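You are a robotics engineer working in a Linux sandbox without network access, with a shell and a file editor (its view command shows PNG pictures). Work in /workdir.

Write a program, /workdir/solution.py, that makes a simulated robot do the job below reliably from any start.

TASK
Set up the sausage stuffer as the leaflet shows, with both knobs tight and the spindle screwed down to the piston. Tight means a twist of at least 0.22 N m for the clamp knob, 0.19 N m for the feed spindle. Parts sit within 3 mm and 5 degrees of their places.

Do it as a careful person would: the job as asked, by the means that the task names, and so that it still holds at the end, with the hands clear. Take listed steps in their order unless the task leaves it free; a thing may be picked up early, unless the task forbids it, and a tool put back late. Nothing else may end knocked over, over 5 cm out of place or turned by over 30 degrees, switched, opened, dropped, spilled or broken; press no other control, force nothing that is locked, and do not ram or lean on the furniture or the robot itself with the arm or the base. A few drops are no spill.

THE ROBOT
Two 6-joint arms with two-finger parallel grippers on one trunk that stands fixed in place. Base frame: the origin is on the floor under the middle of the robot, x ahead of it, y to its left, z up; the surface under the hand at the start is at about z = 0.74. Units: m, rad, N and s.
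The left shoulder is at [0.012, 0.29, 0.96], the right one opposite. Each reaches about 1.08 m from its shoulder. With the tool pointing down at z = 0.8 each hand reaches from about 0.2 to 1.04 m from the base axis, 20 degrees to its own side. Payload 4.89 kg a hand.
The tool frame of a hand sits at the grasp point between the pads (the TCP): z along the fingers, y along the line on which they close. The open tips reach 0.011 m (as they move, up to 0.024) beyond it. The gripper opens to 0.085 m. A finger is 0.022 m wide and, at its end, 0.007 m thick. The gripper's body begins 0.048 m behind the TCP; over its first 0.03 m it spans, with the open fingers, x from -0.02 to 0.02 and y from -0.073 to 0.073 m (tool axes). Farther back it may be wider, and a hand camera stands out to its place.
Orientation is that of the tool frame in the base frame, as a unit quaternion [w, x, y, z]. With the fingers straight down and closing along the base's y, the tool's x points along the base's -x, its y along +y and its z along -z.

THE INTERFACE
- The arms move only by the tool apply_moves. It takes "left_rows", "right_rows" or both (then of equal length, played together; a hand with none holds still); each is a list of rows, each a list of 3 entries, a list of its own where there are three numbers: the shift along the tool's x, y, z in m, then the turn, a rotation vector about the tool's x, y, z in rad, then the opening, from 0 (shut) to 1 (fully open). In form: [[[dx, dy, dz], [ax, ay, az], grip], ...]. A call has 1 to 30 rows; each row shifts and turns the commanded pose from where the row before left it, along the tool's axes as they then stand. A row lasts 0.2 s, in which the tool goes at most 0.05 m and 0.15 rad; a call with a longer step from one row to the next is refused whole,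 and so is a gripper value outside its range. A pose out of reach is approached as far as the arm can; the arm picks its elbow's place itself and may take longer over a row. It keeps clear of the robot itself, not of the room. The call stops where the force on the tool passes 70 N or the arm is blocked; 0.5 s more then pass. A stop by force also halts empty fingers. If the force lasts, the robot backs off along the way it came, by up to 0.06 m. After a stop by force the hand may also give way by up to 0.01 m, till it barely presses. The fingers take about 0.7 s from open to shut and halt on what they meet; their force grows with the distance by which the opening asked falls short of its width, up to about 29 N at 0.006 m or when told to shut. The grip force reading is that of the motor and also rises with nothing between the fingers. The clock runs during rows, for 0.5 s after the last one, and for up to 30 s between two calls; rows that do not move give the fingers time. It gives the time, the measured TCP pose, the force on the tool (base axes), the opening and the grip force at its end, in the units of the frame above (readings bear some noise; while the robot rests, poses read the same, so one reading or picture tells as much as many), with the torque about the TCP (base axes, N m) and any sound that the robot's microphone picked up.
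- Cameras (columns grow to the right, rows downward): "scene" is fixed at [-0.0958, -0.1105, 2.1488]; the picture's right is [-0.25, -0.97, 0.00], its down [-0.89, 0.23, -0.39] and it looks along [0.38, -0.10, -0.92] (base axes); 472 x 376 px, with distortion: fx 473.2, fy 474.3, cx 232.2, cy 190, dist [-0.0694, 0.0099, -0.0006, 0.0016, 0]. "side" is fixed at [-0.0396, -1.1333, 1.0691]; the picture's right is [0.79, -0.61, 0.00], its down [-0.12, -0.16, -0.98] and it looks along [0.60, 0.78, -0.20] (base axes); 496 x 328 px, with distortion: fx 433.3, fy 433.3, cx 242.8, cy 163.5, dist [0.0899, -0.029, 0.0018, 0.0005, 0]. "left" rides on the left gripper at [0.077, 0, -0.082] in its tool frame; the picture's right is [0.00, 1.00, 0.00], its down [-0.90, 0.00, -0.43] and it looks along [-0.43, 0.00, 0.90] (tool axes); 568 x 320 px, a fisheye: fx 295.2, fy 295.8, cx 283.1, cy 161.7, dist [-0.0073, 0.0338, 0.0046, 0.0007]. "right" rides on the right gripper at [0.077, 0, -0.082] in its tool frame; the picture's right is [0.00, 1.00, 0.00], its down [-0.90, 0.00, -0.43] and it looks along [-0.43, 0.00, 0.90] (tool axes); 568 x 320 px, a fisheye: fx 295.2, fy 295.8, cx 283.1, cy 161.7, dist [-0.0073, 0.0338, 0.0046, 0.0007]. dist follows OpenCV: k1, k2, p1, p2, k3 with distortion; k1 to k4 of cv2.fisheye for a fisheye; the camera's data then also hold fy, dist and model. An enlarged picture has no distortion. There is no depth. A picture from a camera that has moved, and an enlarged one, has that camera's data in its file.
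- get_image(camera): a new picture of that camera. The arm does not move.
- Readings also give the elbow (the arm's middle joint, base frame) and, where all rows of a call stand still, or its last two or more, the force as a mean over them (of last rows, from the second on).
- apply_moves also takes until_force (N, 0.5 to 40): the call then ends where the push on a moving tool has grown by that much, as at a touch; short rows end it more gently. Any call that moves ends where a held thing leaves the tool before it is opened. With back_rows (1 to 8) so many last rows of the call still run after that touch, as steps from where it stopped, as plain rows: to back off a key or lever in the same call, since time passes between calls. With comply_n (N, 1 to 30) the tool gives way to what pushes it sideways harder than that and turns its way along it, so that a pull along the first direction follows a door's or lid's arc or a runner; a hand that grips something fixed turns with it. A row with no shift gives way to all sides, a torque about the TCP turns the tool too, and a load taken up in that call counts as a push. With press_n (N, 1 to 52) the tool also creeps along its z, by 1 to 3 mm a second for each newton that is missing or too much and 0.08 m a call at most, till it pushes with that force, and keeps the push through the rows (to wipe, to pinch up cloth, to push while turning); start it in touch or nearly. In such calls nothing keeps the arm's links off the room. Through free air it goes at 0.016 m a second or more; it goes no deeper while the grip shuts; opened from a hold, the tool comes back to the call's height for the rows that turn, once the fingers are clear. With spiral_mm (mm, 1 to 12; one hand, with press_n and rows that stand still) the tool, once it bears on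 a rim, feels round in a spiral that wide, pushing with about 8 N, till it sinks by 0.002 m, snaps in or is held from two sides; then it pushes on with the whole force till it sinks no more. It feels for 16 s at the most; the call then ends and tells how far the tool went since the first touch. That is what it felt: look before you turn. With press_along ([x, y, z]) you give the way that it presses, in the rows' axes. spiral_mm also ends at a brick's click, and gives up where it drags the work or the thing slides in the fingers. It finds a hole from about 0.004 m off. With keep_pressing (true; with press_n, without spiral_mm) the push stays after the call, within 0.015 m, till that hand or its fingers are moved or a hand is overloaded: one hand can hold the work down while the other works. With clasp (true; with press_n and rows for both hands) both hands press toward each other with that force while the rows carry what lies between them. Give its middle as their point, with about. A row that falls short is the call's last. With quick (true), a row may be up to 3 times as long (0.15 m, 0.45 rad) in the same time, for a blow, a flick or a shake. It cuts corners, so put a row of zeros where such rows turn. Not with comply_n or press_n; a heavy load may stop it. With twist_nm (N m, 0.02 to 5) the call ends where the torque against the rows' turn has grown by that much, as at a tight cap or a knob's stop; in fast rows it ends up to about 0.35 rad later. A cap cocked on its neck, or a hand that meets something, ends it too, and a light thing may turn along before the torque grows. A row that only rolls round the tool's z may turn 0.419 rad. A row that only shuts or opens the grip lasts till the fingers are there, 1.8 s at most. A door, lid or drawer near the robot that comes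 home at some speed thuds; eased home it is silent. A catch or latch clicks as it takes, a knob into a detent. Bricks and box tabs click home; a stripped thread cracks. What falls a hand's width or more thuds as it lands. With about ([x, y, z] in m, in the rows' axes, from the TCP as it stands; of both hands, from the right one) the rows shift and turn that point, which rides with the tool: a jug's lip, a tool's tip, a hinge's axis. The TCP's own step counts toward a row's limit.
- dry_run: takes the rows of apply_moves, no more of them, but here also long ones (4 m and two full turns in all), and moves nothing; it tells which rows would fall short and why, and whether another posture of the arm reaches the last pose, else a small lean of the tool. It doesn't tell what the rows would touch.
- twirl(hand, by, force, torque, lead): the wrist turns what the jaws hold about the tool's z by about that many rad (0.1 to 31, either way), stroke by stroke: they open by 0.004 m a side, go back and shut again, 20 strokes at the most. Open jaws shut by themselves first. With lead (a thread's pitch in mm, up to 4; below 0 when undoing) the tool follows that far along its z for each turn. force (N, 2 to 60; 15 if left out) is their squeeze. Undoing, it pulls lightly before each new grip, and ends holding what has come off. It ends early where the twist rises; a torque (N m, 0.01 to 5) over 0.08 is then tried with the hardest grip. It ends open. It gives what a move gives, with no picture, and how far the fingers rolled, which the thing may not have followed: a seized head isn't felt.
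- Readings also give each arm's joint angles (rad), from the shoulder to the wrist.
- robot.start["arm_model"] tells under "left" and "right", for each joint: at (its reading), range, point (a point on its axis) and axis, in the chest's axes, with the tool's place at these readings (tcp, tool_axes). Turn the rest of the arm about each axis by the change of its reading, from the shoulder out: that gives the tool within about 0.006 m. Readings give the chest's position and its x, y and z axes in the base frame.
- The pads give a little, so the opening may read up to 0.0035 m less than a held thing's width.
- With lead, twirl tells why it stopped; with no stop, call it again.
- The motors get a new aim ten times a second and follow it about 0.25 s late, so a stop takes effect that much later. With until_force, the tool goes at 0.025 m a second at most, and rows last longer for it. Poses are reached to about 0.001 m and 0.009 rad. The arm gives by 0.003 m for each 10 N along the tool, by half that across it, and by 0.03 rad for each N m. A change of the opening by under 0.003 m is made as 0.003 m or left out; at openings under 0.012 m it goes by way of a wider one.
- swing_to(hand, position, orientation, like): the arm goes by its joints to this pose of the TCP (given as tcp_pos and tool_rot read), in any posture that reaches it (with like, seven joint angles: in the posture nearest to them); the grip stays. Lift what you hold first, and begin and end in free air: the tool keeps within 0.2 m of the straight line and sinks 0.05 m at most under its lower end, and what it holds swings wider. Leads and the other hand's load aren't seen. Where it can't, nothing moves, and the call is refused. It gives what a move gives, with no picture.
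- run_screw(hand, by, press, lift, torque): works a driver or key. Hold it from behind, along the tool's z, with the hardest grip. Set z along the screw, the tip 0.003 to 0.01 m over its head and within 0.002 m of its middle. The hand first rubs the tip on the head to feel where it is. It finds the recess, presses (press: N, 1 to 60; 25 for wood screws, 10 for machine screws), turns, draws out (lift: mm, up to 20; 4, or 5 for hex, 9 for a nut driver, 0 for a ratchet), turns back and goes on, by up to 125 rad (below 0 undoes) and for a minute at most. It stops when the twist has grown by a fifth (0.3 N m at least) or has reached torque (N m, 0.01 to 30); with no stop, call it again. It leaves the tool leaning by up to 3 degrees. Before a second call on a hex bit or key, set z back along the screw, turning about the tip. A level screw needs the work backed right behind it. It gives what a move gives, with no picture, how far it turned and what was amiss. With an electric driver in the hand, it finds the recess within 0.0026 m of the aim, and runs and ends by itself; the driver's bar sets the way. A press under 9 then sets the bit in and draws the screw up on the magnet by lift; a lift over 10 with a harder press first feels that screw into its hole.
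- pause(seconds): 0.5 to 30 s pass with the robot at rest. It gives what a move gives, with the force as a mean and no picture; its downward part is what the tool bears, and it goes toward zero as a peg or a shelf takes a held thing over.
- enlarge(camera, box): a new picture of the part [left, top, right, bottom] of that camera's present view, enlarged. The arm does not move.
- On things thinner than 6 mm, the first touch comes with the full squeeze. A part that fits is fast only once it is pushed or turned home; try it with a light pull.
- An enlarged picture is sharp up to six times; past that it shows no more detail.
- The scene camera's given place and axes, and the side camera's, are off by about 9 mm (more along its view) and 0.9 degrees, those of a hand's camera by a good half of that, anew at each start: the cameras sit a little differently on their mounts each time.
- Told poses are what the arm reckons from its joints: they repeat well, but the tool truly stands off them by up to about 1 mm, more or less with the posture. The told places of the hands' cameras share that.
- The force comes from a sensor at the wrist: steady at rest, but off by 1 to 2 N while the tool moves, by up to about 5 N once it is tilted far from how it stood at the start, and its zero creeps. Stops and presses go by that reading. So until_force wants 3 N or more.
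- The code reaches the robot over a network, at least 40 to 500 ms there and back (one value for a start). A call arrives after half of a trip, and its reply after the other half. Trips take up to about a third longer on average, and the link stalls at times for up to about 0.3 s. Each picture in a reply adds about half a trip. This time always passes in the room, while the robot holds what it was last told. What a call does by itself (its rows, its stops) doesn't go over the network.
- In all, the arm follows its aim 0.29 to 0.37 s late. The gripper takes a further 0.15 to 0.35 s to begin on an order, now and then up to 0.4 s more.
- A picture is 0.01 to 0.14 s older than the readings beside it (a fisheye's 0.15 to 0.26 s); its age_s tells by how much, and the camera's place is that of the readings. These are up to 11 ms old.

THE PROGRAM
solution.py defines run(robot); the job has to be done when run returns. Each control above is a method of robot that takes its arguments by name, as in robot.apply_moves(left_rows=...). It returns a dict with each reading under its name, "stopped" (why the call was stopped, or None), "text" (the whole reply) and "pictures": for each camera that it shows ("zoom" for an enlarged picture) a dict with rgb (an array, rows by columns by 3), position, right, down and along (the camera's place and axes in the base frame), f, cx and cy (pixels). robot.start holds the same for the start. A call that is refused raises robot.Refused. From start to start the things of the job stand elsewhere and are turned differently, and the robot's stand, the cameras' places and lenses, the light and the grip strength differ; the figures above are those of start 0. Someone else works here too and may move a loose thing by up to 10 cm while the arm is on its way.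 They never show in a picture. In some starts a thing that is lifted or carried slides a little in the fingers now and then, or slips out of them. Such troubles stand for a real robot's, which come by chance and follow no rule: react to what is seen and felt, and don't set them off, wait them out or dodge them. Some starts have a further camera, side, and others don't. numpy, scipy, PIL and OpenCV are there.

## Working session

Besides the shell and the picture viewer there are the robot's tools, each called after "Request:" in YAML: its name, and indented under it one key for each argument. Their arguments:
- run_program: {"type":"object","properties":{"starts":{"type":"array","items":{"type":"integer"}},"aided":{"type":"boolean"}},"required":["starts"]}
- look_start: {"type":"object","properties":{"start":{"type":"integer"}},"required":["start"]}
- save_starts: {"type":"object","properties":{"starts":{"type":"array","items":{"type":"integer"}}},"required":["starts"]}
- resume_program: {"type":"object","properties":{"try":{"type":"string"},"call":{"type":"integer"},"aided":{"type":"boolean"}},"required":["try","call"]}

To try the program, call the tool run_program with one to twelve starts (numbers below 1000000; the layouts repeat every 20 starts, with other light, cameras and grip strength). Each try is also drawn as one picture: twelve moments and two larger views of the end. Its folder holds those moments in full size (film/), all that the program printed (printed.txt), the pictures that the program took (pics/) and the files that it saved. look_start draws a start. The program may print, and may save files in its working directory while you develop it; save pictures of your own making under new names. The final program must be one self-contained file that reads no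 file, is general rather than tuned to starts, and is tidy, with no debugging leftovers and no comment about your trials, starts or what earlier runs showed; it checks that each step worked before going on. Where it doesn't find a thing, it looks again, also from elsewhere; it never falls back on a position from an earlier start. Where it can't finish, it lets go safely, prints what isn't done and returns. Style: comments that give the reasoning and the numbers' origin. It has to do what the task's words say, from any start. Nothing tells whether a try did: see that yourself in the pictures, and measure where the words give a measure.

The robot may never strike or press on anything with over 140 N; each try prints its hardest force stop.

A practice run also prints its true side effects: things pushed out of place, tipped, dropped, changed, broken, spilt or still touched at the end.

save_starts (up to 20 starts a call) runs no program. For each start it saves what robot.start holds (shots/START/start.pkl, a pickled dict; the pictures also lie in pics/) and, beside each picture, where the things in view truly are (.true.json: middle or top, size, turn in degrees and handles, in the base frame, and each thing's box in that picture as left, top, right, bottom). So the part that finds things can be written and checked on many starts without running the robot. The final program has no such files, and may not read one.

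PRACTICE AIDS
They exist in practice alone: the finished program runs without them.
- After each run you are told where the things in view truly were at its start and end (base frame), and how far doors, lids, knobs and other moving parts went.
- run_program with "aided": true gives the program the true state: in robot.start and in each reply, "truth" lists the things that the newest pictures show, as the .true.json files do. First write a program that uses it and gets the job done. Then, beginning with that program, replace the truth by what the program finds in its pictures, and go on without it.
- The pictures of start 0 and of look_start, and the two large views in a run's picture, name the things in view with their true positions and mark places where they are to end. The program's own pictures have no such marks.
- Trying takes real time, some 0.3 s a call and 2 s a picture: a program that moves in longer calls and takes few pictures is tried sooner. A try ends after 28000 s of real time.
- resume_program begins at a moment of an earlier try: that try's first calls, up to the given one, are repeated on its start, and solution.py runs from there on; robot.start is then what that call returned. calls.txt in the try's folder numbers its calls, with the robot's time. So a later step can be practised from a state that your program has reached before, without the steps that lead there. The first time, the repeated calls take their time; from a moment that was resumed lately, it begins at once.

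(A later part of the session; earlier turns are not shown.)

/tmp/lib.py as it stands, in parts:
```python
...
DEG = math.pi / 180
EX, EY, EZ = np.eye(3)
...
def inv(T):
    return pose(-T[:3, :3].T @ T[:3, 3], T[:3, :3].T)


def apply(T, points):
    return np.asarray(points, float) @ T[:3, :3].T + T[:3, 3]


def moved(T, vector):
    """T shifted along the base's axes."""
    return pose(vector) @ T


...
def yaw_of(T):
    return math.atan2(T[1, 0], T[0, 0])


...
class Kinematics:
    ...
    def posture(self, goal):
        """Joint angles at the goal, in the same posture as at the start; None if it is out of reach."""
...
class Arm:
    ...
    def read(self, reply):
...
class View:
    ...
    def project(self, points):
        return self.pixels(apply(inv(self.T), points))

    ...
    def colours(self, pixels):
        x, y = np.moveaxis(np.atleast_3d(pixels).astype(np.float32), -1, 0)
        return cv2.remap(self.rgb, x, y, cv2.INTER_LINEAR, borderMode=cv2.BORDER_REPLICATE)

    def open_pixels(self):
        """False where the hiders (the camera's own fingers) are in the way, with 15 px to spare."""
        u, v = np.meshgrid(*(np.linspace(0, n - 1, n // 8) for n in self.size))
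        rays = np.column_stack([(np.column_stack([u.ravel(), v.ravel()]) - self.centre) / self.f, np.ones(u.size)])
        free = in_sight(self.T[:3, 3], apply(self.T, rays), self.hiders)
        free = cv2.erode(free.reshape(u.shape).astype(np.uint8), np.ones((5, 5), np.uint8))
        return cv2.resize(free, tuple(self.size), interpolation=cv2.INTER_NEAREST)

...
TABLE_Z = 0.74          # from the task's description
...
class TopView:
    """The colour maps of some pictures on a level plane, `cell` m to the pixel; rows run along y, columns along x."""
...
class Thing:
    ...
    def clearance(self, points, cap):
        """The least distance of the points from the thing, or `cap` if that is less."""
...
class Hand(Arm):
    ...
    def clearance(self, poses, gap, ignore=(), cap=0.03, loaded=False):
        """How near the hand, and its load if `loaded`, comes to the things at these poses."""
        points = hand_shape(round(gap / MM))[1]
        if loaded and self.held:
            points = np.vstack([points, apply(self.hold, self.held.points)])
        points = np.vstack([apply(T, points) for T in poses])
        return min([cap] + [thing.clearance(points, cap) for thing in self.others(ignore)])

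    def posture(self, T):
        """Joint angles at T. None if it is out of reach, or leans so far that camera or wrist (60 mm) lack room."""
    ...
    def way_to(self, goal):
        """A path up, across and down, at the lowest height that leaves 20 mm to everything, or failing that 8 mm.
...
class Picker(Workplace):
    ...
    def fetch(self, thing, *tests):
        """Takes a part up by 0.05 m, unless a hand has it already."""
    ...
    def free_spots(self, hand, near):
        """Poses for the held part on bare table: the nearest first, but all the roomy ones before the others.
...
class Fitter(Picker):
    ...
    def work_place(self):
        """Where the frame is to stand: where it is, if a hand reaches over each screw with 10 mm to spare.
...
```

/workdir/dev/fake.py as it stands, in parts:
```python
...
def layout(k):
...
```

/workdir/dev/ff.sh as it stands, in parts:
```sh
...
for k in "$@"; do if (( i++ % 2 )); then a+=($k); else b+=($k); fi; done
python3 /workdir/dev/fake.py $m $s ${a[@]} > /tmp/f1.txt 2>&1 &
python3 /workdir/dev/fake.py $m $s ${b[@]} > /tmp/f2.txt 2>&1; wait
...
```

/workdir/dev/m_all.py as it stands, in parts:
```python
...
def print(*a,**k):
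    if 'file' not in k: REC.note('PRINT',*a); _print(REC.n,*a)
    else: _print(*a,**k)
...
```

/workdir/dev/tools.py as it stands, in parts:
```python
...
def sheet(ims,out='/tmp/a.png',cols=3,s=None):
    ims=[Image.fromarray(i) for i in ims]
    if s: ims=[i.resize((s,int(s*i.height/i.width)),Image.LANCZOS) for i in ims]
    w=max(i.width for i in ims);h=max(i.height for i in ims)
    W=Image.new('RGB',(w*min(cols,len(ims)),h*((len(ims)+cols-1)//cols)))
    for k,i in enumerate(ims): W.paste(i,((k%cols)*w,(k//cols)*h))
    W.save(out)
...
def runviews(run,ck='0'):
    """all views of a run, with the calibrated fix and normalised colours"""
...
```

```bash
cd /workdir && cat src/h_pick.py src/i_place.py
```

```text
# ----------------------------------------------------------------------------
# Taking parts up, handing them over and putting them down
# ----------------------------------------------------------------------------

def grasp_at(point, z, x, width, depth, penalty=0.0):
    """Fingers along z whose tips, shut on `width`, reach `depth` past the point (all in mm)."""
    tcp = np.array(point) * MM + unit(z) * (depth * MM - fingertips(width * MM))
    return Grasp(frame_from(tcp, z, x), width * MM, penalty)


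def level(degrees):
    return np.array([math.cos(degrees * DEG), math.sin(degrees * DEG), 0])


# The grasps by which screws are turned. The spindle is taken by its hub, with the handle between the fingers. Turned
# by 30 degrees, the handle leaves the camera a view of the screw and is about to bear on the pads' edges.
SCREW_GRASPS = {"knob": [grasp_at((0, 0, 20), -EZ, level(a + 22.5), 31.4, 14) for a in range(0, 360, 45)],
                "spindle": [grasp_at((0, 0, 108), -EZ, level(a - 30), 30, 21) for a in (0, 180)]}


def grasps(kind, T):
    """The ways to take a part up that lies at T."""
    down = -T[2, :3]
    bearing = math.atan2(down[1], down[0]) / DEG
    if kind == "frame":
        return [grasp_at((0, -61, SLOT_TOP), -EZ, side * EY, 48, 22) for side in (-1, 1)]      # by the outlet's block
    if kind == "barrel":
        # Wider than the jaws, so it is pinched by its wall; the tips stay 6 mm above the meat.
        return [grasp_at(41.5 * level(a) + 100 * EZ, -EZ, level(a + side), 4, 22)
                for a in range(0, 360, 20) for side in (90, -90)]
    if kind == "piston":
        return [grasp_at((0, 0, 32), -EZ, level(a), 26, 14) for a in range(0, 360, 20)]
    if kind == "bridge":
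        return [grasp_at((x, 0, 14), -EZ, level(a), 34, 11, abs(x) / 4) for a in (0, 180) for x in (0, -20, 20)]
    if kind == "knob":
        # One that has tumbled is taken from straight above, by any two flats that stand upright.
        flats = [y for y in (level(a + 22.5) for a in range(0, 360, 45)) if abs(y @ down) < 0.3 and T[2, 2] < 0.9]
        return SCREW_GRASPS[kind] + [grasp_at(KNOB_HEAD * EZ, down - y * (y @ down), np.cross(y, down), 31.4, depth, 8 - depth)
                                     for y in flats for depth in (8, 5.5, 3.5)]
    if kind == "spindle":
        return SCREW_GRASPS[kind] if T[2, 2] > 0.8 else [
            grasp_at((0, 0, z), level(bearing), side * EZ, 14, depth, abs(z - 52) / 4 + 7 - depth)
            for z in (52, 44, 60, 36, 68, 28, 20) for side in (1, -1) for depth in (7, 5)]
    # The horn's flange has to stand square in its slot. If the horn lies rolled, the tool leans by that much in
    # all: a share of it now, the rest at the slot.
    square = 90 * round(bearing / 90)
    found = [grasp_at((0, 0, z), level(square + share * (bearing - square)), side * EZ, 18, depth,
                      abs(z - 45) / 6 + 8 - depth + abs((share - 0.5) * (bearing - square)) / 4 + 12 * (side > 0))
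             for z in (45, 35, 65) for side in (1, -1) for depth in (8, 5) for share in (0, 0.5, 1)]
    return [Grasp(g.local @ turn(EZ * a * DEG), g.width, g.penalty + abs(a) / 2) for g in found for a in (0, -8, 8)]


def leaning(grasp, angle):
    """The grasp tipped about the line on which the fingers close, with their leading corners as deep as before."""
    corner = shift(x=math.copysign(0.011, -angle), z=fingertips(grasp.width))
    return Grasp(grasp.local @ corner @ turn(EY * angle) @ inv(corner), grasp.width, grasp.penalty)


def anyhow(hand, grasp):
    return True


class Picker(Workplace):
    def finger_room(self, hand, thing, T, grasp, opening):
        """The room round the open hand, up to 12 mm, on a part at T. The fingers fit into the barrel with it."""
        inside = self.barrel.clearance(apply(T, [thing.centre]), 0.01) < 0
        poses = [T @ grasp.local @ shift(z=z) for z in (0, -0.02, -0.045)]
        return hand.clearance(poses, grasp.width + opening, [thing, self.barrel] if inside else [thing], cap=0.012)

    def open_grasps(self, hand, thing, T):
        """The grasps on a part at T that are in reach and clear of everything, the roomiest first.

        Only where there are none, as close by the frame, does the tool lean away.
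        """
        options = []
        for leans in ((0,), (22, -22), (35, -35)):
            for grasp in (leaning(grasp, lean * DEG) for grasp in grasps(thing.kind, T) for lean in leans):
                tool = T @ grasp.local
                fingers = np.vstack([hand_shape(round((grasp.width + more) / MM))[1] for more in (0, FINGER_ROOM)])
                q = hand.posture(tool) if apply(tool, fingers)[:, 2].min() > TABLE_Z + MM else None
                if q is not None and hand.posture(tool @ shift(z=-0.1)) is not None:
                    room = self.finger_room(hand, thing, T, grasp, FINGER_ROOM)
                    if room > 0:
                        options.append((min(room / MM, 10) - grasp.penalty - 0.5 * abs(q[5]), grasp))
            if options:
                break
        return [grasp for _, grasp in sorted(options, key=lambda item: -item[0])]

    def choice(self, thing, T, tests, hands):
        """The hand and grasp that pass the first test that any do, the nearer hand first; else that hand and None."""
        hands = sorted(hands, key=lambda hand: np.linalg.norm(hand.joints.points[0] - T[:3, 3]))
        options = functools.lru_cache(None)(lambda hand: self.open_grasps(hand, thing, T))
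        return next(((hand, grasp) for suits in tests for hand in hands for grasp in options(hand) if suits(hand, grasp)),
                    (hands[0], None))

    def seize(self, thing, *tests):
        """Looks from 0.16 m and again from just above the grasp, and grips. Returns the hand; None if none can."""
        looker = self.choice(thing, thing.T, tests, self.hands)[0]
        views = self.locate(looker, thing)
        hand, grasp = self.choice(thing, thing.T, tests, self.hands)
        if grasp is None:
            return None
        if hand is not looker:
            # Each arm has its own errors, so it goes by its own pictures.
            views = self.locate(hand, thing)
        hand.travel([thing.T @ grasp.local @ shift(z=-0.05)])
        if not self.check(hand, thing, 0.004, views):
            self.search(hand, thing)
            raise Failed(f"the {thing.kind} was moved")
        grasp = self.choice(thing, thing.T, tests, [hand])[1]
        if grasp is None:
            return None
        if gap_between(hand.T, thing.T @ grasp.local @ shift(z=-0.05))[1] > 0.1:
            hand.travel([thing.T @ grasp.local @ shift(z=-0.05)])
        hand.take(thing, grasp)
        return hand

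    def fetch(self, thing, *tests):
        """Takes a part up by 0.05 m, unless a hand has it already."""
        for hand in self.hands:
            if hand.held is thing:
                return hand
        hand = self.seize(thing, *tests)
        if hand:
            hand.move(moved(hand.T, 0.05 * EZ), speed=0.015, rest=2)
        return hand

    def meeting(self, giver, thing, grasp, holds):
        """Where the other hand can take a part over by one of `holds`: the part's pose and that grasp, or None.

        Both tools lean in alike from their own sides: by 45 degrees if the grasps are square to each other, and
        level if they face each other. The more they lean, the higher they meet, since the wrists then hang lower.
        """
        taker, side = self.other(giver), 1 if giver is self.right else -1
        spots = sorted(itertools.product((0.5, 0.6, 0.7), (-0.24, -0.12, 0, 0.12)),
                       key=lambda p: 0.1 * side * p[1] - min(np.linalg.norm(p - self.frame.middle[:2]), 0.25))
        for hold in holds:
            points = apply(inv(grasp.local) @ hold.local, hand_shape(round((hold.width + FINGER_ROOM) / MM))[1])
            if min(solid.distance(points).min() for solid in hand_shape(round(grasp.width / MM))[0]) < 0.002:
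                continue
            a, b = grasp.local[:3, 2], hold.local[:3, 2]
            own = frame_from(thing.centre, a - b, a + b if a @ b > -0.9 else -grasp.local[:3, 0])
            height = TABLE_Z + 0.22 - 0.21 * min(0, a @ b)
            for bearing, spot in itertools.product((90, 60, 120), spots):
                T = frame_from((*spot, height), side * level(bearing), -EZ) @ inv(own)
                poses = [(hand, T @ g.local @ shift(z=z)) for hand, g in ((giver, grasp), (taker, hold)) for z in (0, -0.1)]
                if all(hand.posture(P) is not None and hand.clearance([P], 0.05, [thing]) >= 0.03 for hand, P in poses):
                    return T, hold
        return None

    def hand_over(self, giver, T, hold):
        thing, taker = giver.held, self.other(giver)
        self.park(taker)
        giver.travel([T @ inv(giver.hold)])
        giver.measure_hold()
        thing.T = giver.T @ giver.hold
        taker.aim_gap(hold.width + FINGER_ROOM)
        taker.travel([thing.T @ hold.local @ shift(z=-0.1)])
        taker.take(thing, hold)
        giver.let_go()
        self.park(giver)
        return taker

    def free_spots(self, hand, near):
        """Poses for the held part on bare table: the nearest first, but all the roomy ones before the others.

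        The part is turned as it hangs from an upright tool, and then set level if that takes less than 37 degrees.
        """
        thing = hand.held
        others = hand.others() + [self.space]
        places = [p for p in itertools.product(np.arange(0.36, 0.9, 0.03), np.arange(-0.5, 0.5, 0.03), [TABLE_Z])
                  if self.table.distance(np.array([p]))[0] < 0.01]
        places.sort(key=lambda p: np.linalg.norm((p - near)[:2]))
        for room, place, yaw in itertools.product((0.045, 0.02), places, (0, 90, -90, 180)):
            T = tool_down((0, 0, 0), yaw_of(hand.T) + yaw * DEG) @ hand.hold
            tilt = wrap(angle_between(T[:3, 2], EZ), 90 * DEG)
            T = turn(unit(np.cross(T[:3, 2], EZ)) * tilt) @ T if abs(tilt) < 37 * DEG else T
            T = moved(T, place - np.r_[apply(T, thing.centre)[:2], apply(T, thing.points)[:, 2].min()])
            if (all(other.clearance(apply(T, thing.points[::3]), room) >= room for other in others)
                    and hand.posture(T @ inv(hand.hold)) is not None
                    and self.finger_room(hand, thing, T, hand.grasp, FINGER_ROOM) > 0.008):
                yield T

    def put_down(self, hand, near, good=lambda T: True):
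        """Lowers the held part by feel onto a free spot that is `good`."""
        if hand.held is self.spindle and hand.hold[2, 2] < -0.8:
            # Held by its hub it cannot be laid flat, so it goes back to the other hand first.
            meeting = self.meeting(hand, self.spindle, hand.grasp, grasps("spindle", SEARCH["spindle"].rest))
            if meeting is None:
                raise Failed("the spindle cannot be laid down")
            hand = self.hand_over(hand, *meeting)
        hand.measure_hold()
        spots = filter(good, itertools.islice(self.free_spots(hand, near), 80))
        above = hand.travel(moved(T @ inv(hand.hold), 0.025 * EZ) for T in spots)
        hand.move(moved(above, -0.035 * EZ), speed=0.002, rest=0, until_force=4)
        hand.let_go()

    def set_aside(self, thing):
        hand = self.fetch(thing, anyhow)
        if hand is None:
            raise Failed(f"no hand can move the {thing.kind}")
        self.put_down(hand, hand.position)

    def seatings(self, hand, thing, grasp, targets):
        """The targets at which the hand can set the part down, held so, and let go: the roomiest first.

        The last joint should then be near its middle, or for a screw near its lower end, with a long stroke ahead.
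        """
        wrist = -2.6 if thing.kind in SCREW_GRASPS else 0.0
        found = []
        for target in targets:
            tool = target @ grasp.local
            q = hand.posture(tool) if angle_between(tool[:3, 2], -EZ) < (47 if thing is self.horn else 20) * DEG else None
            # On its way there the part may have to pass over the frame's studs.
            rise = max(0.022, TABLE_Z + STUD_TOP * MM + 0.008 - apply(target, thing.points)[:, 2].min())
            if q is not None and hand.posture(moved(tool, rise * EZ)) is not None:
                room = self.finger_room(hand, thing, target, grasp, 0.012)
                if room > 0.002:
                    found.append((room / MM - abs(hand.joints.roll(q) - wrist), target))
        return [target for _, target in sorted(found, key=lambda item: -item[0])]

    def bring(self, thing, targets):
        """Returns a hand that holds the part so that it can set it on one of the targets.

        That is the hand that takes it up, or the other one after a hand-over (the lying spindle, a tumbled knob).
        Where neither will do, the part is first carried toward the middle, between the arms.
        """
        def direct(hand, grasp):
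            return self.seatings(hand, thing, grasp, targets)

        @functools.lru_cache(None)
        def holds(hand):
            return [grasp for grasp in SCREW_GRASPS.get(thing.kind, []) if direct(hand, grasp)]

        def handed(hand, grasp):
            return self.meeting(hand, thing, grasp, holds(self.other(hand)))

        if thing.fallen and np.linalg.norm((thing.middle - apply(targets[0], thing.centre))[:2]) < 0.01:
            thing.T = targets[0]    # it slipped right above its place, so it is looked for there first
        for _ in range(3):
            hand = self.fetch(thing, direct, handed, anyhow)
            if hand is None:
                loose = [other for other in self.parts if other is not thing and other not in self.fitted]
                hemming = [other for other in loose if other.clearance(apply(thing.T, thing.points), 0.06) < 0.06]
                if not hemming:
                    raise Failed(f"no hand finds a hold on the {thing.kind}")
                self.set_aside(min(hemming, key=lambda other: np.linalg.norm(other.middle - thing.middle)))
            elif direct(hand, hand.grasp):
                return hand
            elif meeting := handed(hand, hand.grasp):
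                return self.hand_over(hand, *meeting)
            else:
                self.put_down(hand, np.array([0.55, 0, TABLE_Z]), lambda T: self.choice(thing, T, (direct, handed), self.hands)[1])
        raise Failed(f"no hand can carry the {thing.kind} to its place")


# ----------------------------------------------------------------------------
# Putting parts in their places
# ----------------------------------------------------------------------------

def spun(T, count):
    return [T @ turn(EZ * 2 * math.pi * k / count) for k in range(count)]


# Where a part belongs in the frame's axes, with all its equivalent turns; how far above that it first meets its
# counterpart; and the push (N) at which it counts as down. For a screw this is where its thread begins.
Seat = namedtuple("Seat", "poses entry push")
BARREL_FOOT, MEAT_TOP, BRIDGE_TOP = 0.052, 0.124, 0.176
SEATS = {
    "horn": Seat(spun(frame_from((0, (SLOT_Y + 1.8) * MM, 0.036), -EY, EX), 4), 0.035, 6),
    "barrel": Seat(spun(shift(z=BARREL_FOOT), 18), 0.008, 7),
    "piston": Seat(spun(shift(z=MEAT_TOP), 18), 0.028, 8),
    "bridge": Seat(spun(shift(z=SHOULDER * MM), 2), 0.026, 6),
    "spindle": Seat(spun(shift(z=BRIDGE_TOP - 0.003), 18), 0.004, 4),
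}
KNOB_SEATS = [Seat(spun(shift(x=side * POST_X * MM, z=STUD_TOP * MM - 0.0052), 16), 0.0052, 4) for side in (1, -1)]

# Sideways offsets at which a part that does not go in is tried next.
PROBES = [np.zeros(3)] + [r * MM * level(a) for r in (1, 2) for a in (90, 270, 0, 180)]


class Fitter(Picker):
    def sight_frame(self, hand):
        """Fits the frame anew, after searching for it if it has been moved. The parts on it go with it."""
        before = self.frame.T
        view = hand.shoot(self.frame.middle, 0.13, self.frame)
        T, share = fit(self.frame.shape, before, [view], (0.004, 0.004, 0.001, 0.002, 0.002, 0.03), 0.004)
        if share > 0.5:
            self.frame.T = T
        else:
            self.search(hand, self.frame)
        for thing in self.fitted:
            thing.T = self.frame.T @ inv(before) @ thing.T
        if share <= 0.5:
            raise Failed("the frame is not where it was")

    def base_for(self, thing):
        """The pose in whose axes a part's seat is given. The spindle's nut shares the bridge's 0.9 mm of play."""
        if thing is self.spindle:
            return moved(self.frame.T, (self.bridge.T - self.frame.T)[:3, 3] * (1, 1, 0))
        return self.frame.T

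    def work_place(self):
        """Where the frame is to stand: where it is, if a hand reaches over each screw with 10 mm to spare.

        Otherwise it is nearer to the robot, by less than the 5 cm that anything may be shifted, and clear of the board.
        """
        tops = [seat.poses[0] @ SCREW_GRASPS["knob"][0].local for seat in KNOB_SEATS]
        tops.append(SEATS["spindle"].poses[0] @ SCREW_GRASPS["spindle"][0].local)
        nearer = [moved(self.frame.T, step * level(a)) for step in (0.03, 0.044) for a in (150, 210, 180)]
        board = apply(self.board.T, self.board.points)
        for T in [self.frame.T] + [T for T in nearer if Thing("work space", T).clearance(board, 0.01) > 0.004]:
            tools = [tool_down((T @ top)[:3, 3] + (0.01, 0, 0.025), math.pi) for top in tops]
            if all(any(hand.posture(tool) is not None for hand in self.hands) for tool in tools):
                break
        return T

    def set_up_frame(self):
        """Sets aside what lies in the work space, and slides the frame there if need be."""
        self.space.T = self.work_place()
        for thing in self.parts:
            if self.space.clearance(apply(thing.T, thing.points), 0.01) < 0.005:
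                self.set_aside(thing)
        if gap_between(self.frame.T, self.space.T)[0] > 0.01:
            hand = self.seize(self.frame, lambda _, grasp: grasp.local[2, 2] < -0.99)
            if hand is None:
                raise Failed("no hand finds a hold on the frame")
            try:
                step = (self.space.T - self.frame.T)[:3, 3] * (1, 1, 0)
                hand.move(moved(hand.T, step), speed=0.004, rest=2, until_force=25)
            finally:
                hand.let_go()
            self.frame.T = upright((*self.frame.T[:2, 3], TABLE_Z), yaw_of(self.frame.T))
            self.sight_frame(hand)
            if gap_between(self.frame.T, self.space.T)[0] > 0.01:
                raise Failed("the frame has not come nearer")

    def insert(self, thing, seat):
        """Fetches a part and lowers it into its seat by feel; where it meets a rim it is lifted and tried aside.

        Returns the hand, which still holds it, and the upward force that it read while the part hung free.
        """
        targets = [self.frame.T @ T for T in seat.poses]
        hand = self.bring(thing, targets)
        seatings = self.seatings(hand, thing, hand.grasp, targets)
        if not seatings:
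            raise Failed(f"the {thing.kind} cannot be set in its place as it is held")
        target = inv(self.frame.T) @ seatings[0]

        def goal(height, offset=0):
            return self.base_for(thing) @ moved(target, offset + height * EZ) @ inv(hand.hold)

        def height():
            return (inv(self.frame.T) @ hand.T @ hand.hold)[2, 3] - target[2, 3]

        thing.fallen = False
        hand.travel([goal(seat.entry + 0.012)])
        hanging = hand.force[2]
        for offset in PROBES:
            hand.measure_hold()
            self.sight_frame(hand)
            if thing is self.spindle:
                self.check(hand, self.bridge, 0.003)
            hand.settle(goal(seat.entry + 0.0025, offset), hand.hold[:3, 3])
            hand.move(goal(max(seat.entry - 0.005, 0.002), offset), speed=0.0007, rest=0, until_force=4)
            if not hand.stopped:
                hand.move(goal(-0.005, offset), speed=0.002, rest=0, until_force=seat.push)
            hand.measure_hold()
            if hand.stopped and height() < 0.0015:
                return hand, hanging
            hand.move(moved(hand.T, (seat.entry + 0.012 - height()) * EZ), speed=0.005, rest=2)
        raise Failed(f"the {thing.kind} does not go into its place")

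    def confirm(self, hand, thing, place):
        """Looks at a part that has been let go, and in doubt from other sides too: the task allows 3 mm and 5 degrees."""
        views, lookouts = [], self.lookouts(hand, thing, 0.13)
        for number in range(3):
            if number:
                hand.aim_gap(MAX_GAP)
                hand.travel(lookouts)
            self.sight_frame(hand)
            views = self.check(hand, thing, 0.004, views)
            miss = inv(self.frame.T @ place) @ thing.T
            if views and np.linalg.norm(miss[:3, 3]) < 0.003 and angle_between(miss[:3, 2], EZ) < 5 * DEG:
                return
        raise Failed(f"the {thing.kind} is not seen in its place")

    def fit_part(self, thing):
        seat = SEATS[thing.kind]
        hand, _ = self.insert(thing, seat)
        hand.let_go()
        self.confirm(hand, thing, seat.poses[0])
        self.fitted.append(thing)
```

```bash
cd /workdir && cat src/j_screw.py src/k_run.py dev/fake.py dev/rec.py dev/m_all.py
```

```text
# ----------------------------------------------------------------------------
# Screwing
# ----------------------------------------------------------------------------

# The thread's pitch; the turn after which the part offers the same grasp again; how far the fingers rise to pass
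# over its handle; the height of its foot when it is home; the twist (N m) that the task calls tight; and the twist
# aimed at. That is several times the reading's noise (0.015) more, but short of what makes the pads slip on a knob
# (0.5) or the frame slide round under the spindle (0.33).
Thread = namedtuple("Thread", "pitch period lift home tight aim")
THREADS = {"knob": Thread(0.00125, 45 * DEG, 0.0, BRIDGE_TOP, 0.22, 0.34),
           "spindle": Thread(0.004, 180 * DEG, 0.021, MEAT_TOP + 0.032, 0.19, 0.245)}
ROLL_LIMIT = 2.95       # rad; the last joint ends at 3.05


class Screwer(Fitter):
    def screw_rows(self, hand, angle, pace):
        """Rows that turn the held screw in about its own axis and follow its lead."""
        count = max(1, math.ceil(abs(angle) / pace))
        step = shift(z=-THREADS[hand.held.kind].pitch * angle / count / (2 * math.pi)) @ turn(-EZ * angle / count)
        return [hand.row(hand.hold @ step @ inv(hand.hold))] * count

    def stroke(self, hand, pace):
        """Turns till the wrist is at its end. Returns whether the screw began to resist before that."""
        hand.play(self.screw_rows(hand, ROLL_LIMIT - hand.roll, pace) + [hand.row()], twist_nm=0.1)
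        return bool(hand.stopped)

    def start_thread(self, thing, seat):
        """Sets a screw on its thread and gives it a first, slow stroke. Returns the hand, which still holds it."""
        hand, hanging = self.insert(thing, seat)
        hand.move(moved(hand.T, -MM * EZ), rest=0)
        first = hand.roll
        cocked = self.stroke(hand, ROW_TURN)
        if not cocked:
            # Pulled with 4 N more than its weight, a screw whose thread has not taken just comes up.
            low = hand.T
            hand.move(moved(low, 0.007 * EZ), speed=0.0007, rest=0, until_force=float(np.clip(hand.force[2] - hanging + 4, 4, 12)))
            if hand.stopped and hand.T[2, 3] < low[2, 3] + 0.004:
                self.fitted.append(thing)
                return hand
        hand.play(self.screw_rows(hand, first - hand.roll, ROW_TURN) + [hand.row()])
        raise Failed(f"the thread of the {thing.kind} has not taken")

    def regrip(self, hand, thing, axis):
        """Lets go, turns the wrist back and grips again, square on the thread's axis. Returns the torque's zero."""
        thread = THREADS[thing.kind]
        if hand.held:
            T, hand.held = hand.T @ hand.hold, None
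            thing.T = upright((*axis[:2], T[2, 3]), yaw_of(T))
            hand.set_gap(hand.width + 0.014)
        back = thread.period * math.floor((hand.roll + ROLL_LIMIT) / thread.period)
        count = max(1, math.ceil(back / ROW_ROLL))
        hand.play([hand.row(shift(z=-thread.lift))] + [hand.row(turn(-EZ * back / count))] * count + [hand.row()] * 2)
        zero = hand.torque[2]
        if thing is self.spindle:
            self.sight_spindle(hand)
        grasp = min(SCREW_GRASPS[thing.kind], key=lambda g: gap_between(hand.T, thing.T @ g.local)[1])
        hand.move(thing.T @ grasp.local, speed=0.01, rest=1)
        zero = (zero + hand.torque[2]) / 2
        hand.set_gap(0)
        hand.held, hand.hold = thing, inv(grasp.local)
        return zero

    def sight_spindle(self, hand):
        """Fits its height and the turn of its handle, on which the fingers must not land; its axis is known."""
        spindle = self.spindle
        view = hand.shoot(spindle.middle, spindle.radius + 0.01)
        T, share = fit(SPINDLE_FROM_ABOVE, spindle.T, [view], (0.001, 0.001, 0.002, 0.002, 0.002, 0.2), 0.004)
        if share > 0.4:
            spindle.T = upright((*spindle.T[:2, 3], T[2, 3]), yaw_of(T))

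    def tighten(self, hand, thread, zero):
        """Goes on in small steps till the twist, read at rest, is what is aimed at; it grows by 1.5 N m a rad.

        A call that is stopped by twist_nm would not do here, since the wrist then springs back and undoes a little.
        """
        twists = [0.0]
        while len(twists) < 25 and hand.roll < ROLL_LIMIT:
            hand.play(self.screw_rows(hand, 0.03 if twists[-1] > 0.12 else 0.06, ROW_TURN) + [hand.row()] * 2)
            twists.append(hand.torque[2] - zero)
            # Where it is tight enough but grows no more, something is slipping and further turning does no good.
            if min(twists[-2:]) > thread.aim or sum(twist > thread.tight + 0.03 for twist in twists) > 8:
                return True
        return False

    def screw_home(self, hand, thing, seat):
        thread = THREADS[thing.kind]
        if hand.held is None:
            # After a failed try the hand comes back from wherever it is.
            self.park(self.other(hand))
            hand.aim_gap(hand.width + FINGER_ROOM)
            hand.travel(thing.T @ grasp.local @ shift(z=-0.04) for grasp in SCREW_GRASPS[thing.kind])
            self.sight_frame(hand)
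        axis = (self.base_for(thing) @ seat.poses[0])[:3, 3]
        for _ in range(20):
            self.regrip(hand, thing, axis)
            # Within 3 mm of home the pace is slow, so that the stop overshoots by only 0.1 rad.
            near = thing.T[2, 3] - self.frame.T[2, 3] < thread.home + 0.002 + thread.pitch / 2
            if self.stroke(hand, 0.08 if near else ROW_ROLL) and self.tighten(hand, thread, self.regrip(hand, thing, axis)):
                hand.let_go()
                return self.confirm(hand, thing, shift(*seat.poses[0][:2, 3], thread.home))
        raise Failed(f"the {thing.kind} does not come tight")


# ----------------------------------------------------------------------------
# The job
# ----------------------------------------------------------------------------

class Job(Screwer):
    def attempt(self, step, *arguments):
        """Tries a step up to six times. Every other time the hands are emptied and the table is looked over first."""
        for number in range(6):
            try:
                if number and number % 2 == 0:
                    self.empty_hands()
                    self.survey()
                return step(*arguments)
            except (Failed, self.robot.Refused) as failure:
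                print(f"Try {number + 1}: {failure}.")
        raise Failed("six tries have failed")

    def empty_hands(self):
        for hand in self.hands:
            if hand.held in self.fitted:
                hand.let_go()
            elif hand.held:
                self.put_down(hand, hand.position)

    def prepare(self):
        self.attempt(self.survey)
        for hand in self.hands:
            self.attempt(self.calibrate, hand)
        self.refine_survey()

    def screw(self, thing, seat):
        self.attempt(self.screw_home, self.attempt(self.start_thread, thing, seat), thing, seat)

    def steps(self):
        """The leaflet's order. Horn and barrel share a panel; the horn goes first, while there is room for the hand."""
        steps = [("finding the parts", self.prepare), ("setting up the frame", functools.partial(self.attempt, self.set_up_frame))]
        for thing in (self.horn, self.barrel, self.piston, self.bridge):
            steps.append((f"fitting the {thing.kind}", functools.partial(self.attempt, self.fit_part, thing)))
        for name, thing, seat in zip(("first knob", "second knob", "spindle"), (*self.knobs, self.spindle),
                                     (*KNOB_SEATS, SEATS["spindle"])):
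            steps.append((f"screwing the {name} tight", functools.partial(self.screw, thing, seat)))
        return steps

    def withdraw(self):
        """Sets down what the hands still hold, and takes them away from the table."""
        for action in (self.empty_hands, *(functools.partial(self.park, hand) for hand in self.hands)):
            try:
                action()
            except (Failed, self.robot.Refused) as failure:
                print(f"While withdrawing: {failure}.")


def run(robot):
    job = Job(robot)
    steps = job.steps()
    for number, (_, step) in enumerate(steps):
        try:
            step()
        except Failed:
            print("Not done:", ", ".join(name for name, _ in steps[number:]))
            break
    job.withdraw()
"""Kinematic stand-in: tests planning only (no pictures, no contact)."""
exec(open('/workdir/dev/tools.py').read())
import time,traceback
class Fake:
    class Refused(Exception): pass
    def __init__(s,start):
        s.start=start; s.state=dict(start); s.arms={k:Arm(s,k) for k in('left','right')}; s.width={}; s.n=0; s.W=None; s.least=1
    def dry_run(s,**k): return {'text':''}
    def apply_moves(s,left_rows=None,right_rows=None,**o):
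        side='left' if left_rows else 'right'; a=s.arms[side]; s.n+=1
        for d,r,g in left_rows or right_rows:
            assert np.linalg.norm(d)<=0.0501 and (np.linalg.norm(r)<=0.1501 or np.linalg.norm(r[:2])<1e-3),(d,r)
            a.T=a.T@pose(d)@turn(r); q=a.joints.solve(a.T,a.q); assert q is not None and (q>a.joints.low-.021).all() and (q<a.joints.high+.021).all(),'unreachable row'; a.q=q
        full=np.zeros(7); full[a.joints.used]=a.q
        s.state.update({f'{side}_tcp_pos':a.T[:3,3].tolist(),f'{side}_tool_rot':np.roll(Rotation.from_matrix(a.T[:3,:3]).as_quat(),1),
            f'{side}_joint angles':full,f'{side}_finger_gap':g*MAX_GAP if g>0 else s.width[side],'stopped':None})
        return s.state
_take=Hand.take
def take(h,thing,g): h.robot.width[h.side]=g.width; h.robot.log.append(f'{h.side[0]}:{thing.kind}'); _take(h,thing,g)
Hand.take=take
Hand.measure_hold=lambda h:None
_lg=Hand.let_go
def let_go(h):
    t=h.held; _lg(h)
    if not any(o.held is t for o in h.robot.W.hands):
        low=apply(t.T,t.points)[:,2].min()
        if low<TABLE_Z: t.T=moved(t.T,EZ*(TABLE_Z-low)); h.robot.log.append('down')
Hand.let_go=let_go
class FJob(Job):
    def check(s,hand,thing,reach,earlier=()): return [1]
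    def search(s,*a): pass
    def survey(s): pass
    def sight_frame(s,h): pass
    def place(s,thing,seat):
        targets=[s.frame.T@T for T in seat.poses]; hand=s.bring(thing,targets)
        t=s.seatings(hand,thing,hand.grasp,targets)
        if not t: raise Failed('no seating')
        g=t[0]@inv(hand.hold); hand.travel([moved(g,EZ*(seat.entry+0.012))]); hand.move(g)
        if thing.kind in THREADS:
            hand.play(s.screw_rows(hand,ROLL_LIMIT-hand.roll,ROW_TURN))
            hand.move(moved(hand.T,EZ*(TABLE_Z+THREADS[thing.kind].home-(hand.T@hand.hold)[2,3])))
        hand.let_go(); s.fitted.append(thing)
def layout(k):
    f=sorted(glob.glob(f'/workdir/runs/*_start{k}/ck_0.pkl'))
    f=[x for x in f if '/024' in x or '/02'>x[13:16] or True][-1]
    st=pickle.load(open(f,'rb')); R=Fake(st['start']); W=FJob(R); R.W=W; R.log=[]
    W.table=Solid(st['table'])
    for t,T in zip(W.things,st['T']): t.T=T
    for t in W.parts:
        t.T=moved(t.T,EZ*(TABLE_Z-apply(t.T,t.points)[:,2].min()))
        while W.board.clearance(apply(t.T,t.points),0.01)<0: t.T=moved(t.T,EZ*0.0005)
    for h in W.hands: h.move(tool_down((*h.position[:2],SURVEY_HEIGHT),math.pi))
    return W
def shove(W,t,rng,fall):
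    for _ in range(300):
        T=upright(np.r_[t.middle[:2]+rng.uniform(-.08,.08,2),TABLE_Z],rng.uniform(-np.pi,np.pi) if fall else 0)
        if t.kind=='knob' and fall: v=variants('fallen knob',T); T=v[rng.choice([1,4+rng.integers(12),16+rng.integers(12),28+rng.integers(3)])]
        else:
            R=pose(axes=t.T[:3,:3]); R=T@R; T=moved(R,np.r_[T[:2,3]-apply(R,t.centre)[:2],TABLE_Z-apply(R,t.points)[:,2].min()])
        p=apply(T,t.points)
        if all(o.clearance(p,0.01)>(0.001 if fall else 0.008) for o in W.things if o is not t) and W.table.distance(p.mean(0)[None])[0]<0.04:
            t.T=T; t.fallen=fall; return
def job(k,seed=None,fall=False,verbose=False):
    W=layout(k); rng=np.random.default_rng(seed); t0=time.time(); out=[]
    steps=[(W.horn,SEATS['horn']),(W.barrel,SEATS['barrel']),(W.piston,SEATS['piston']),(W.bridge,SEATS['bridge']),*zip(W.knobs,KNOB_SEATS),(W.spindle,SEATS['spindle'])]
    W.set_up_frame(); out+=W.robot.log
    for t,seat in steps:
        if seed is not None: shove(W,t,rng,fall)
        n=len(W.robot.log); T0=t.T; t1=time.time()
        try: W.place(t,seat); ok=True
        except Failed as e:
            ok=False; out.append(f'FAIL[{t.kind} at {np.round(apply(T0,t.centre),3)} tilt {angle_between(T0[:3,2],EZ)/DEG:.0f} fr {np.round(apply(inv(W.frame.T)@T0,t.centre)[:2],3)}: {e}]')
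            if verbose: traceback.print_exc(); return W
            for h in W.hands: h.held=None; h.aim_gap(MAX_GAP); h.play([h.row()])
            t.T=W.frame.T@seat.poses[0]; W.fitted.append(t)
        l=W.robot.log[n:]
        if len(l)>(2 if t is W.spindle else 1) or time.time()-t1>15: out.append(','.join(l)+(f'<{angle_between(T0[:3,2],EZ)/DEG:.0f}>' if t.kind=='knob' else '')+f'({time.time()-t1:.0f}s)')
    for h in W.hands: W.park(h)
    print(k,seed,f'{time.time()-t0:.0f}s',' '.join(out),flush=True)
if __name__=='__main__':
    mode=sys.argv[1]
    for k in map(int,sys.argv[3:]):
        try: job(k,None if mode=='n' else int(sys.argv[2])*100+k,mode=='f')
        except Exception as e: print(k,'CRASH',repr(e),traceback.format_exc().splitlines()[-5:])


# ---- development only ----
import pickle as _pk, sys as _sys, time as _time, os as _os
def fmt(T): return np.round(np.r_[T[:3,3]*1000,rotvec(T)/DEG],2).tolist()
class Rec:
    """Logs all calls to log.txt"""
    def __init__(s, robot, start=None):
        s.r=robot; s.start=start or robot.start; s.Refused=robot.Refused; s.n=0; s.f=open('log.txt','w'); s.truth={}; s.t=0
        s.learn(robot.start)
        global REC; REC=s
    def learn(s,r):
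        l=r.get('truth') or []
        for n in {t['name'] for t in l}: s.truth[n]=[t for t in l if t['name']==n]
    def note(s,*a):
        print('   #',*a,file=s.f,flush=True)
    def __getattr__(s,name):
        fn=getattr(s.r,name)
        def call(**k):
            s.n+=1
            d=' '.join(f"{a}={len(b) if a.endswith('rows') and not isinstance(b,int) else (np.round(b,3).tolist() if isinstance(b,(list,float)) else b)}" for a,b in k.items())
            try: r=fn(**k)
            except Exception as e:
                print(s.n,name,d,'REFUSED',e,file=s.f,flush=True); raise
            side='left' if 'left_rows' in k or k.get('hand')=='left' else 'right'
            o=''
            if 't' in r:
                s.t=r['t']
                o=f"t={r['t']} p={r[side+'_tcp_pos']} F={r.get(side+'_mean force',r[side+'_contact_force'])} M={r[side+'_torque']} gap={r[side+'_finger_gap']} g={r[side+'_grasp_force']} q6={r[side+'_joint angles'][-1]}".replace(', ',',')
            ex=[l for l in r['text'].split('\n') if l and not l.startswith(('left_','right_','t:','chest','left joints allow','right joints allow','every row')) and 'times; it has' not in l]
            if name not in('dry_run','enlarge') or ex: print(s.n,name.replace('apply_moves','mv'),d,o,('STOP '+str(r['stopped'])) if r['stopped'] else '',' | '.join(ex),file=s.f,flush=True)
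            s.learn(r)
            return r
        return call
    def true(s,kind):
        return [t for n,l in s.truth.items() if kind in n for t in l]
_fit=fit; _fitn=[0]
def _overlay(view,shape,T,label):
    im=np.clip(view.rgb*([115,135,150] if view.rgb.max()<20 else 1),0,255).astype(np.uint8).copy()
    p,n,o,off,st=view.edges(shape,T,0.001)
    if len(p):
        for q,a,s in zip(view.project(apply(T,p)),off,st):
            cv2.circle(im,tuple(int(round(x*8)) for x in q),8,(0,255,0) if s>8 and abs(a)<2 else (255,0,255),-1,cv2.LINE_AA,3)
    cv2.putText(im,label,(3,18),0,0.6,(255,255,0),2)
    return im
def fit(shape,T,views,*a,**k):
    T2,share=_fit(shape,T,views,*a,**k)
    f=_sys._getframe(1); names=[]
    while f is not None and len(names)<5: names.append(f.f_code.co_name); f=f.f_back
    if 'find' not in names:
        who=[n for n in names if n not in('<genexpr>','best_fit','<listcomp>')][0]
        REC.note(f'fit {REC.n}',who,round(share,2),'d',fmt(inv(T)@T2))
        _os.makedirs('ov',exist_ok=True)
        cv2.imwrite(f'ov/{REC.n:03d}_{who}.jpg',_overlay(views[0],shape,T2,f'{REC.n} {who} {share:.2f}')[...,::-1])
    return T2,share
def checkpoint(W,name,extra=None):
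    r=REC.pause(seconds=0.5)
    for h in W.hands: h.read(r)
    st=dict(n=REC.n,start=REC.start,T=[t.T for t in W.things],table=W.table.corners/MM,extra=extra,fitted=[W.things.index(t) for t in W.fitted],
        hands=[dict(fix=h.fix,table_colour=h.table_colour,grip=h.grip,hold=h.hold,width=h.width,held=W.things.index(h.held) if h.held else None) for h in W.hands])
    _pk.dump(st,open(f'ck_{name}.pkl','wb')); REC.note('CHECKPOINT',name,REC.n)
def restore(robot,path):
    st=_pk.load(open(path,'rb')); R=Rec(robot,st['start']); R.n=st['n']; W=Job(R)
    W.table=Solid(st['table']); W.fitted=[W.things[i] for i in st.get('fitted',[])]
    for t,T in zip(W.things,st['T']): t.T=T
    for h,d in zip(W.hands,st['hands']):
        h.__dict__.update(d); h.held=None if d['held'] is None else W.things[d['held']]; h.read(robot.start)
    return W,st['extra']
_view=Hand.view
def _logged_view(s,picture):
    v=_view(s,picture)
    with open('views.pkl','ab') as f:
        _pk.dump(dict(n=REC.n,key=(tuple(np.round(picture['position'],4)),round(picture['cx'],1),round(picture['cy'],1)),told=v.told,fix=s.fix,tc=s.table_colour,T=s.T,gap=s.gap,hold=s.hold,side=s.side,things=[t.T for t in s.things],truth=dict(REC.truth)),f)
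    return v
Hand.view=_logged_view

_steps=Job.steps
def _logged_steps(W):
    def wrap_(k,name,step):
        def go():
            REC.note('STEP',name); step(); checkpoint(W,str(k))
        return go
    return [(name,wrap_(k,name,step)) for k,(name,step) in enumerate(_steps(W))]
Job.steps=_logged_steps
_print=print
def print(*a,**k):
    if 'file' not in k: REC.note('PRINT',*a); _print(REC.n,*a)
    else: _print(*a,**k)
_run=run
def run(robot):
    _run(Rec(robot))
```

```bash
cd /workdir && cat > /tmp/d13.py <<'EOF'
import sys
sys.argv=['x']
src=open('/workdir/dev/fake.py').read().replace("if __name__=='__main__':","if False:")
exec(src)
W=layout(13)
for t in W.things: print(t.kind,np.round(t.middle,3),round(yaw_of(t.T)/DEG))
W.space.T=W.work_place(); print('space',W.space.T[:3,3]-W.frame.T[:3,3])
for t in W.parts:
    c=W.space.clearance(apply(t.T,t.points),0.01)
    if c<0.005:
        print('aside',t.kind,c)
        h=W.fetch(t,anyhow); print(h.side,np.round(h.position,3), np.round(h.hold,3))
        n=0
        for T in itertools.islice(W.free_spots(h,h.position),80):
            g=moved(T@inv(h.hold),0.025*EZ)
            n+=1
            if n<12: print(np.round(T[:3,3],3),h.posture(g) is not None, h.way_to(g) is not None)
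        print(n)
        break
EOF
OMP_NUM_THREADS=1 python3 /tmp/d13.py 2>&1 | tail -40
```

```text
frame [ 0.783 -0.002  0.835] 178
board [ 0.613 -0.293  0.759] 15
barrel [0.686 0.159 0.79 ] 0
bridge [0.556 0.108 0.747] 73
piston [0.861 0.194 0.756] 0
horn [ 0.525 -0.09   0.753] -173
spindle [ 0.753 -0.269  0.752] -2
knob [ 0.619 -0.112  0.75 ] 2
knob [ 0.59  -0.416  0.75 ] 10
leaflet [ 0.939 -0.403  0.872] 0
space [-0.026  0.015  0.   ]
aside barrel -0.011685048283684468
left [0.694 0.2   0.892] [[-0.985  0.174 -0.     0.   ]
 [ 0.174  0.985  0.    -0.042]
 [ 0.     0.    -1.     0.102]
 [ 0.     0.     0.     1.   ]]
0
```

```bash
cd /workdir && cat dev/tools.py dev/t_survey.py && ls runs | tr '\n' ' ' | tail -c 2500
```

```text
import sys,glob,pickle,json,os
_src=''.join(open(f).read() for f in sorted(glob.glob('/workdir/src/*.py')))
open('/tmp/lib.py','w').write(_src)
exec(compile(_src,'/tmp/lib.py','exec'))
from PIL import Image, ImageDraw
from scipy.optimize import least_squares
np.set_printoptions(precision=3,suppress=True,linewidth=170)
def overlay(view,items,reach=0.001,zoom=1,label=''):
    im=np.clip(view.rgb*([115,135,150] if view.rgb.max()<20 else 1),0,255).astype(np.uint8).copy()
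    if zoom!=1: im=cv2.resize(im,None,fx=zoom,fy=zoom,interpolation=cv2.INTER_CUBIC)
    for shape,T in items:
        p,n,o,off,st=view.edges(shape,T,reach)
        if len(p)==0: continue
        for q,a,s in zip(view.project(apply(T,p)),off,st):
            c=(0,255,0) if s>8 and abs(a)<1.5 else (255,0,255)
            cv2.circle(im,tuple(int(round(((x+0.5)*zoom-0.5)*8)) for x in q),8,c,-1,cv2.LINE_AA,3)
    cv2.putText(im,str(label),(3,18),0,0.6,(255,255,0),2)
    return im
def sheet(ims,out='/tmp/a.png',cols=3,s=None):
    ims=[Image.fromarray(i) for i in ims]
    if s: ims=[i.resize((s,int(s*i.height/i.width)),Image.LANCZOS) for i in ims]
    w=max(i.width for i in ims);h=max(i.height for i in ims)
    W=Image.new('RGB',(w*min(cols,len(ims)),h*((len(ims)+cols-1)//cols)))
    for k,i in enumerate(ims): W.paste(i,((k%cols)*w,(k//cols)*h))
    W.save(out)
def ortho(view,T,x,y,res):
    xs=np.arange(x[0],x[1],res); ys=np.arange(y[1],y[0],-res)
    X,Y=np.meshgrid(xs,ys); P=apply(T,np.stack([X,Y,X*0],-1).reshape(-1,3)*MM)
    im=np.clip(view.colours(view.project(P).reshape(len(ys),len(xs),2)),0,255).astype(np.uint8)
    return im
def fitdims(make,dims,free,poses,groups,reach=(3,2,1.2,0.8,0.8),posefree=(1,1,1,0,0,1),cams=None):
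    """groups: list of (pose index, view). cams: list of lists of views sharing a fix."""
    dims=dict(dims); poses=list(poses); pf=np.array(posefree,bool); cams=cams or []
    for rc in reach:
        shape=make(**dims); obs=[]
        for pi,v in groups:
            p,n,o,off,st=v.edges(shape,poses[pi],rc*MM); k=st>8
            obs.append((pi,v,o[k],v.project(apply(poses[pi],p[k]))+n[k]*off[k,None]))
        fx0=[c[0].fix for c in cams]; cache={}
        def unpack(x):
            d=dict(dims); d.update({k:dims[k]+x[i] for i,k in enumerate(free)}); i=len(free); P=[]
            for T in poses:
                t=np.zeros(6); t[pf]=x[i:i+pf.sum()]; i+=pf.sum(); P.append(T@twist(t*[MM,MM,MM,.01,.01,.01]))
            for c,f0 in zip(cams,fx0):
                f=f0@twist(x[i:i+6]*[MM,MM,MM,.003,.003,.003]); i+=6
                for v in c: v.fix=f
            return d,P
        def res(x):
            d,P=unpack(x); key=tuple(d.values())
            if key not in cache: cache[key]=make(**d)
            sh=cache[key]; out=[]
            for pi,v,o,t in obs:
                for j in np.unique(o):
                    fl=v.project(apply(P[pi],sh[j].corners)); lp=fl[cv2.convexHull(fl.astype(np.float32),returnPoints=False).ravel()]
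                    sd=np.roll(lp,-1,0)-lp; ok=np.linalg.norm(sd,axis=1)>0.05; nn=unit(sd[ok][:,::-1]*(1,-1))
                    out.append((t[o==j]@nn.T-(lp[ok]*nn).sum(1)).max(1))
            return np.r_[np.concatenate(out),x*0.02]
        n=len(free)+pf.sum()*len(poses)+6*len(cams)
        def jac(x):
            r0=res(x); return np.column_stack([(res(x+0.05*e)-r0)/0.05 for e in np.eye(n)])
        r=least_squares(res,np.zeros(n),jac,loss='cauchy',f_scale=max(0.5,rc*0.6),max_nfev=4)
        dims,poses=unpack(r.x)
    print('median res',np.median(np.abs(r.fun)),'n',len(r.fun)); print({k:round(float(v),2) for k,v in dims.items()})
    return dims,poses
def show(T): return np.r_[T[:3,3]*1000,rotvec(T)/DEG]

def tablecol(pics):
    X,Y=np.meshgrid(np.linspace(.45,.95,50),np.linspace(-.55,.45,100)); P=np.stack([X,Y,X*0+.74],-1).reshape(-1,3); c=[]
    for v in map(View,pics):
        px=v.project(P); px=px[v.holds(px)]; c.append(v.colours(px[None])[0])
    return np.median(np.vstack(c),0)
def truepose(t):
    return np.array(t['centre'])
KINDS=("frame", "board", "barrel", "bridge", "piston", "horn", "spindle", "knob", "knob", "leaflet")
def metas(run):
    d=sorted(glob.glob(f'/workdir/runs/{run}*'))[-1]; out={}; files={}
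    for f in sorted(glob.glob(d+'/pics/*zoom.json')):
        j=json.load(open(f)); files.setdefault((tuple(np.round(j['position'],4)),round(j['cx'],1),round(j['cy'],1)),[]).append(f)
    with open(d+'/views.pkl','rb') as f:
        while True:
            try: m=pickle.load(f)
            except EOFError: break
            l=files.get(m['key'],[]); m['file']=l.pop(0) if l else None; out[m['n']]=m
    return out
def loadview(m):
    d=json.load(open(m['file'])); d['rgb']=np.array(Image.open(m['file'][:-4]+'png').convert('RGB'))
    return View(d,m['told'],m['fix'],[(hand_shape(round(m['gap']/MM))[0][:-1],m['T'])],m['tc'])
def runviews(run,ck='0'):
    """all views of a run, with the calibrated fix and normalised colours"""
    d=sorted(glob.glob(f'/workdir/runs/{run}*'))[-1]
    m=metas(run); st=pickle.load(open(f'{d}/ck_{ck}.pkl','rb')); H=dict(zip(('left','right'),st['hands'])); vs={}
    for k in sorted(m):
        if m[k]['file'] is None: continue
        mm=dict(m[k]); h=H[mm['side']]
        if (mm['tc']==1).all(): mm['tc']=h['table_colour']
        mm['fix']=h['fix']; vs[k]=loadview(mm); vs[k].k=k; vs[k].meta=mm
    return vs,st
exec(open('/workdir/dev/tools.py').read())
for run in sys.argv[1:]:
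    vs,st=runviews(run); ks=sorted(vs)[:8]; views=[vs[k] for k in ks]
    class R: start=st['start']
    W=Workplace(R); W.overview=lambda: views; W.survey()
    print(run,[round(np.linalg.norm(t.middle-apply(T,t.centre))*1000) for t,T in zip(W.things,st['T'])])
002_start0 003_start0 004_start0 005_start0 005_start1 005_start14 005_start17 005_start2 005_start3 005_start4 005_start5 005_start6 005_start7 005_start8 005_start9 006_start0 007_start0 007_start4 008_start0 009_start0 010_start0 011_start0 012_start0 013_start0 013_start4 014_start0 015_start0 016_start0 017_start0 018_start0 019_start0 020_start0 021_start0 022_start0 023_start0 023_start1 023_start2 023_start3 023_start4 023_start5 024_start0 024_start10 024_start11 024_start12 024_start13 024_start14 024_start15 024_start16 024_start6 024_start7 024_start8 024_start9 025_start0 025_start4 026_start0 026_start4 
```

```bash
cd /workdir && cat > /tmp/tv.py <<'EOF'
exec(open('/workdir/dev/tools.py').read())
ims=[]
for run in ['023_start1','023_start2','023_start3','024_start13','024_start7','024_start12']:
    vs,st=runviews(run); views=[vs[k] for k in sorted(vs)[:8]]
    top=TopView(views,TABLE_Z,0.004)
    x,y=np.meshgrid(np.arange(0.2,1.25,0.004),np.arange(-0.9,0.9,0.004),indexing='ij')
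    P=np.column_stack([x.ravel(),y.ravel(),np.full(x.size,TABLE_Z)])
    s=np.zeros(x.shape+(3,));c=np.zeros(x.shape)
    for v in views:
        px=v.project(P).reshape(*x.shape,2); k=cv2.remap(v.open_pixels(),*np.moveaxis(px.astype(np.float32),-1,0),cv2.INTER_NEAREST)
        s+=v.colours(px)*k[...,None]; c+=k
    im=np.clip(s/np.maximum(c,1)[...,None]*[115,135,150],0,255).astype(np.uint8)[::-1,::-1].copy()
    cv2.putText(im,run,(3,18),0,0.6,(255,255,0),1)
    ims.append(im)
sheet(ims,cols=3)
EOF
OMP_NUM_THREADS=1 python3 /tmp/tv.py
```

```text
(no output)
```

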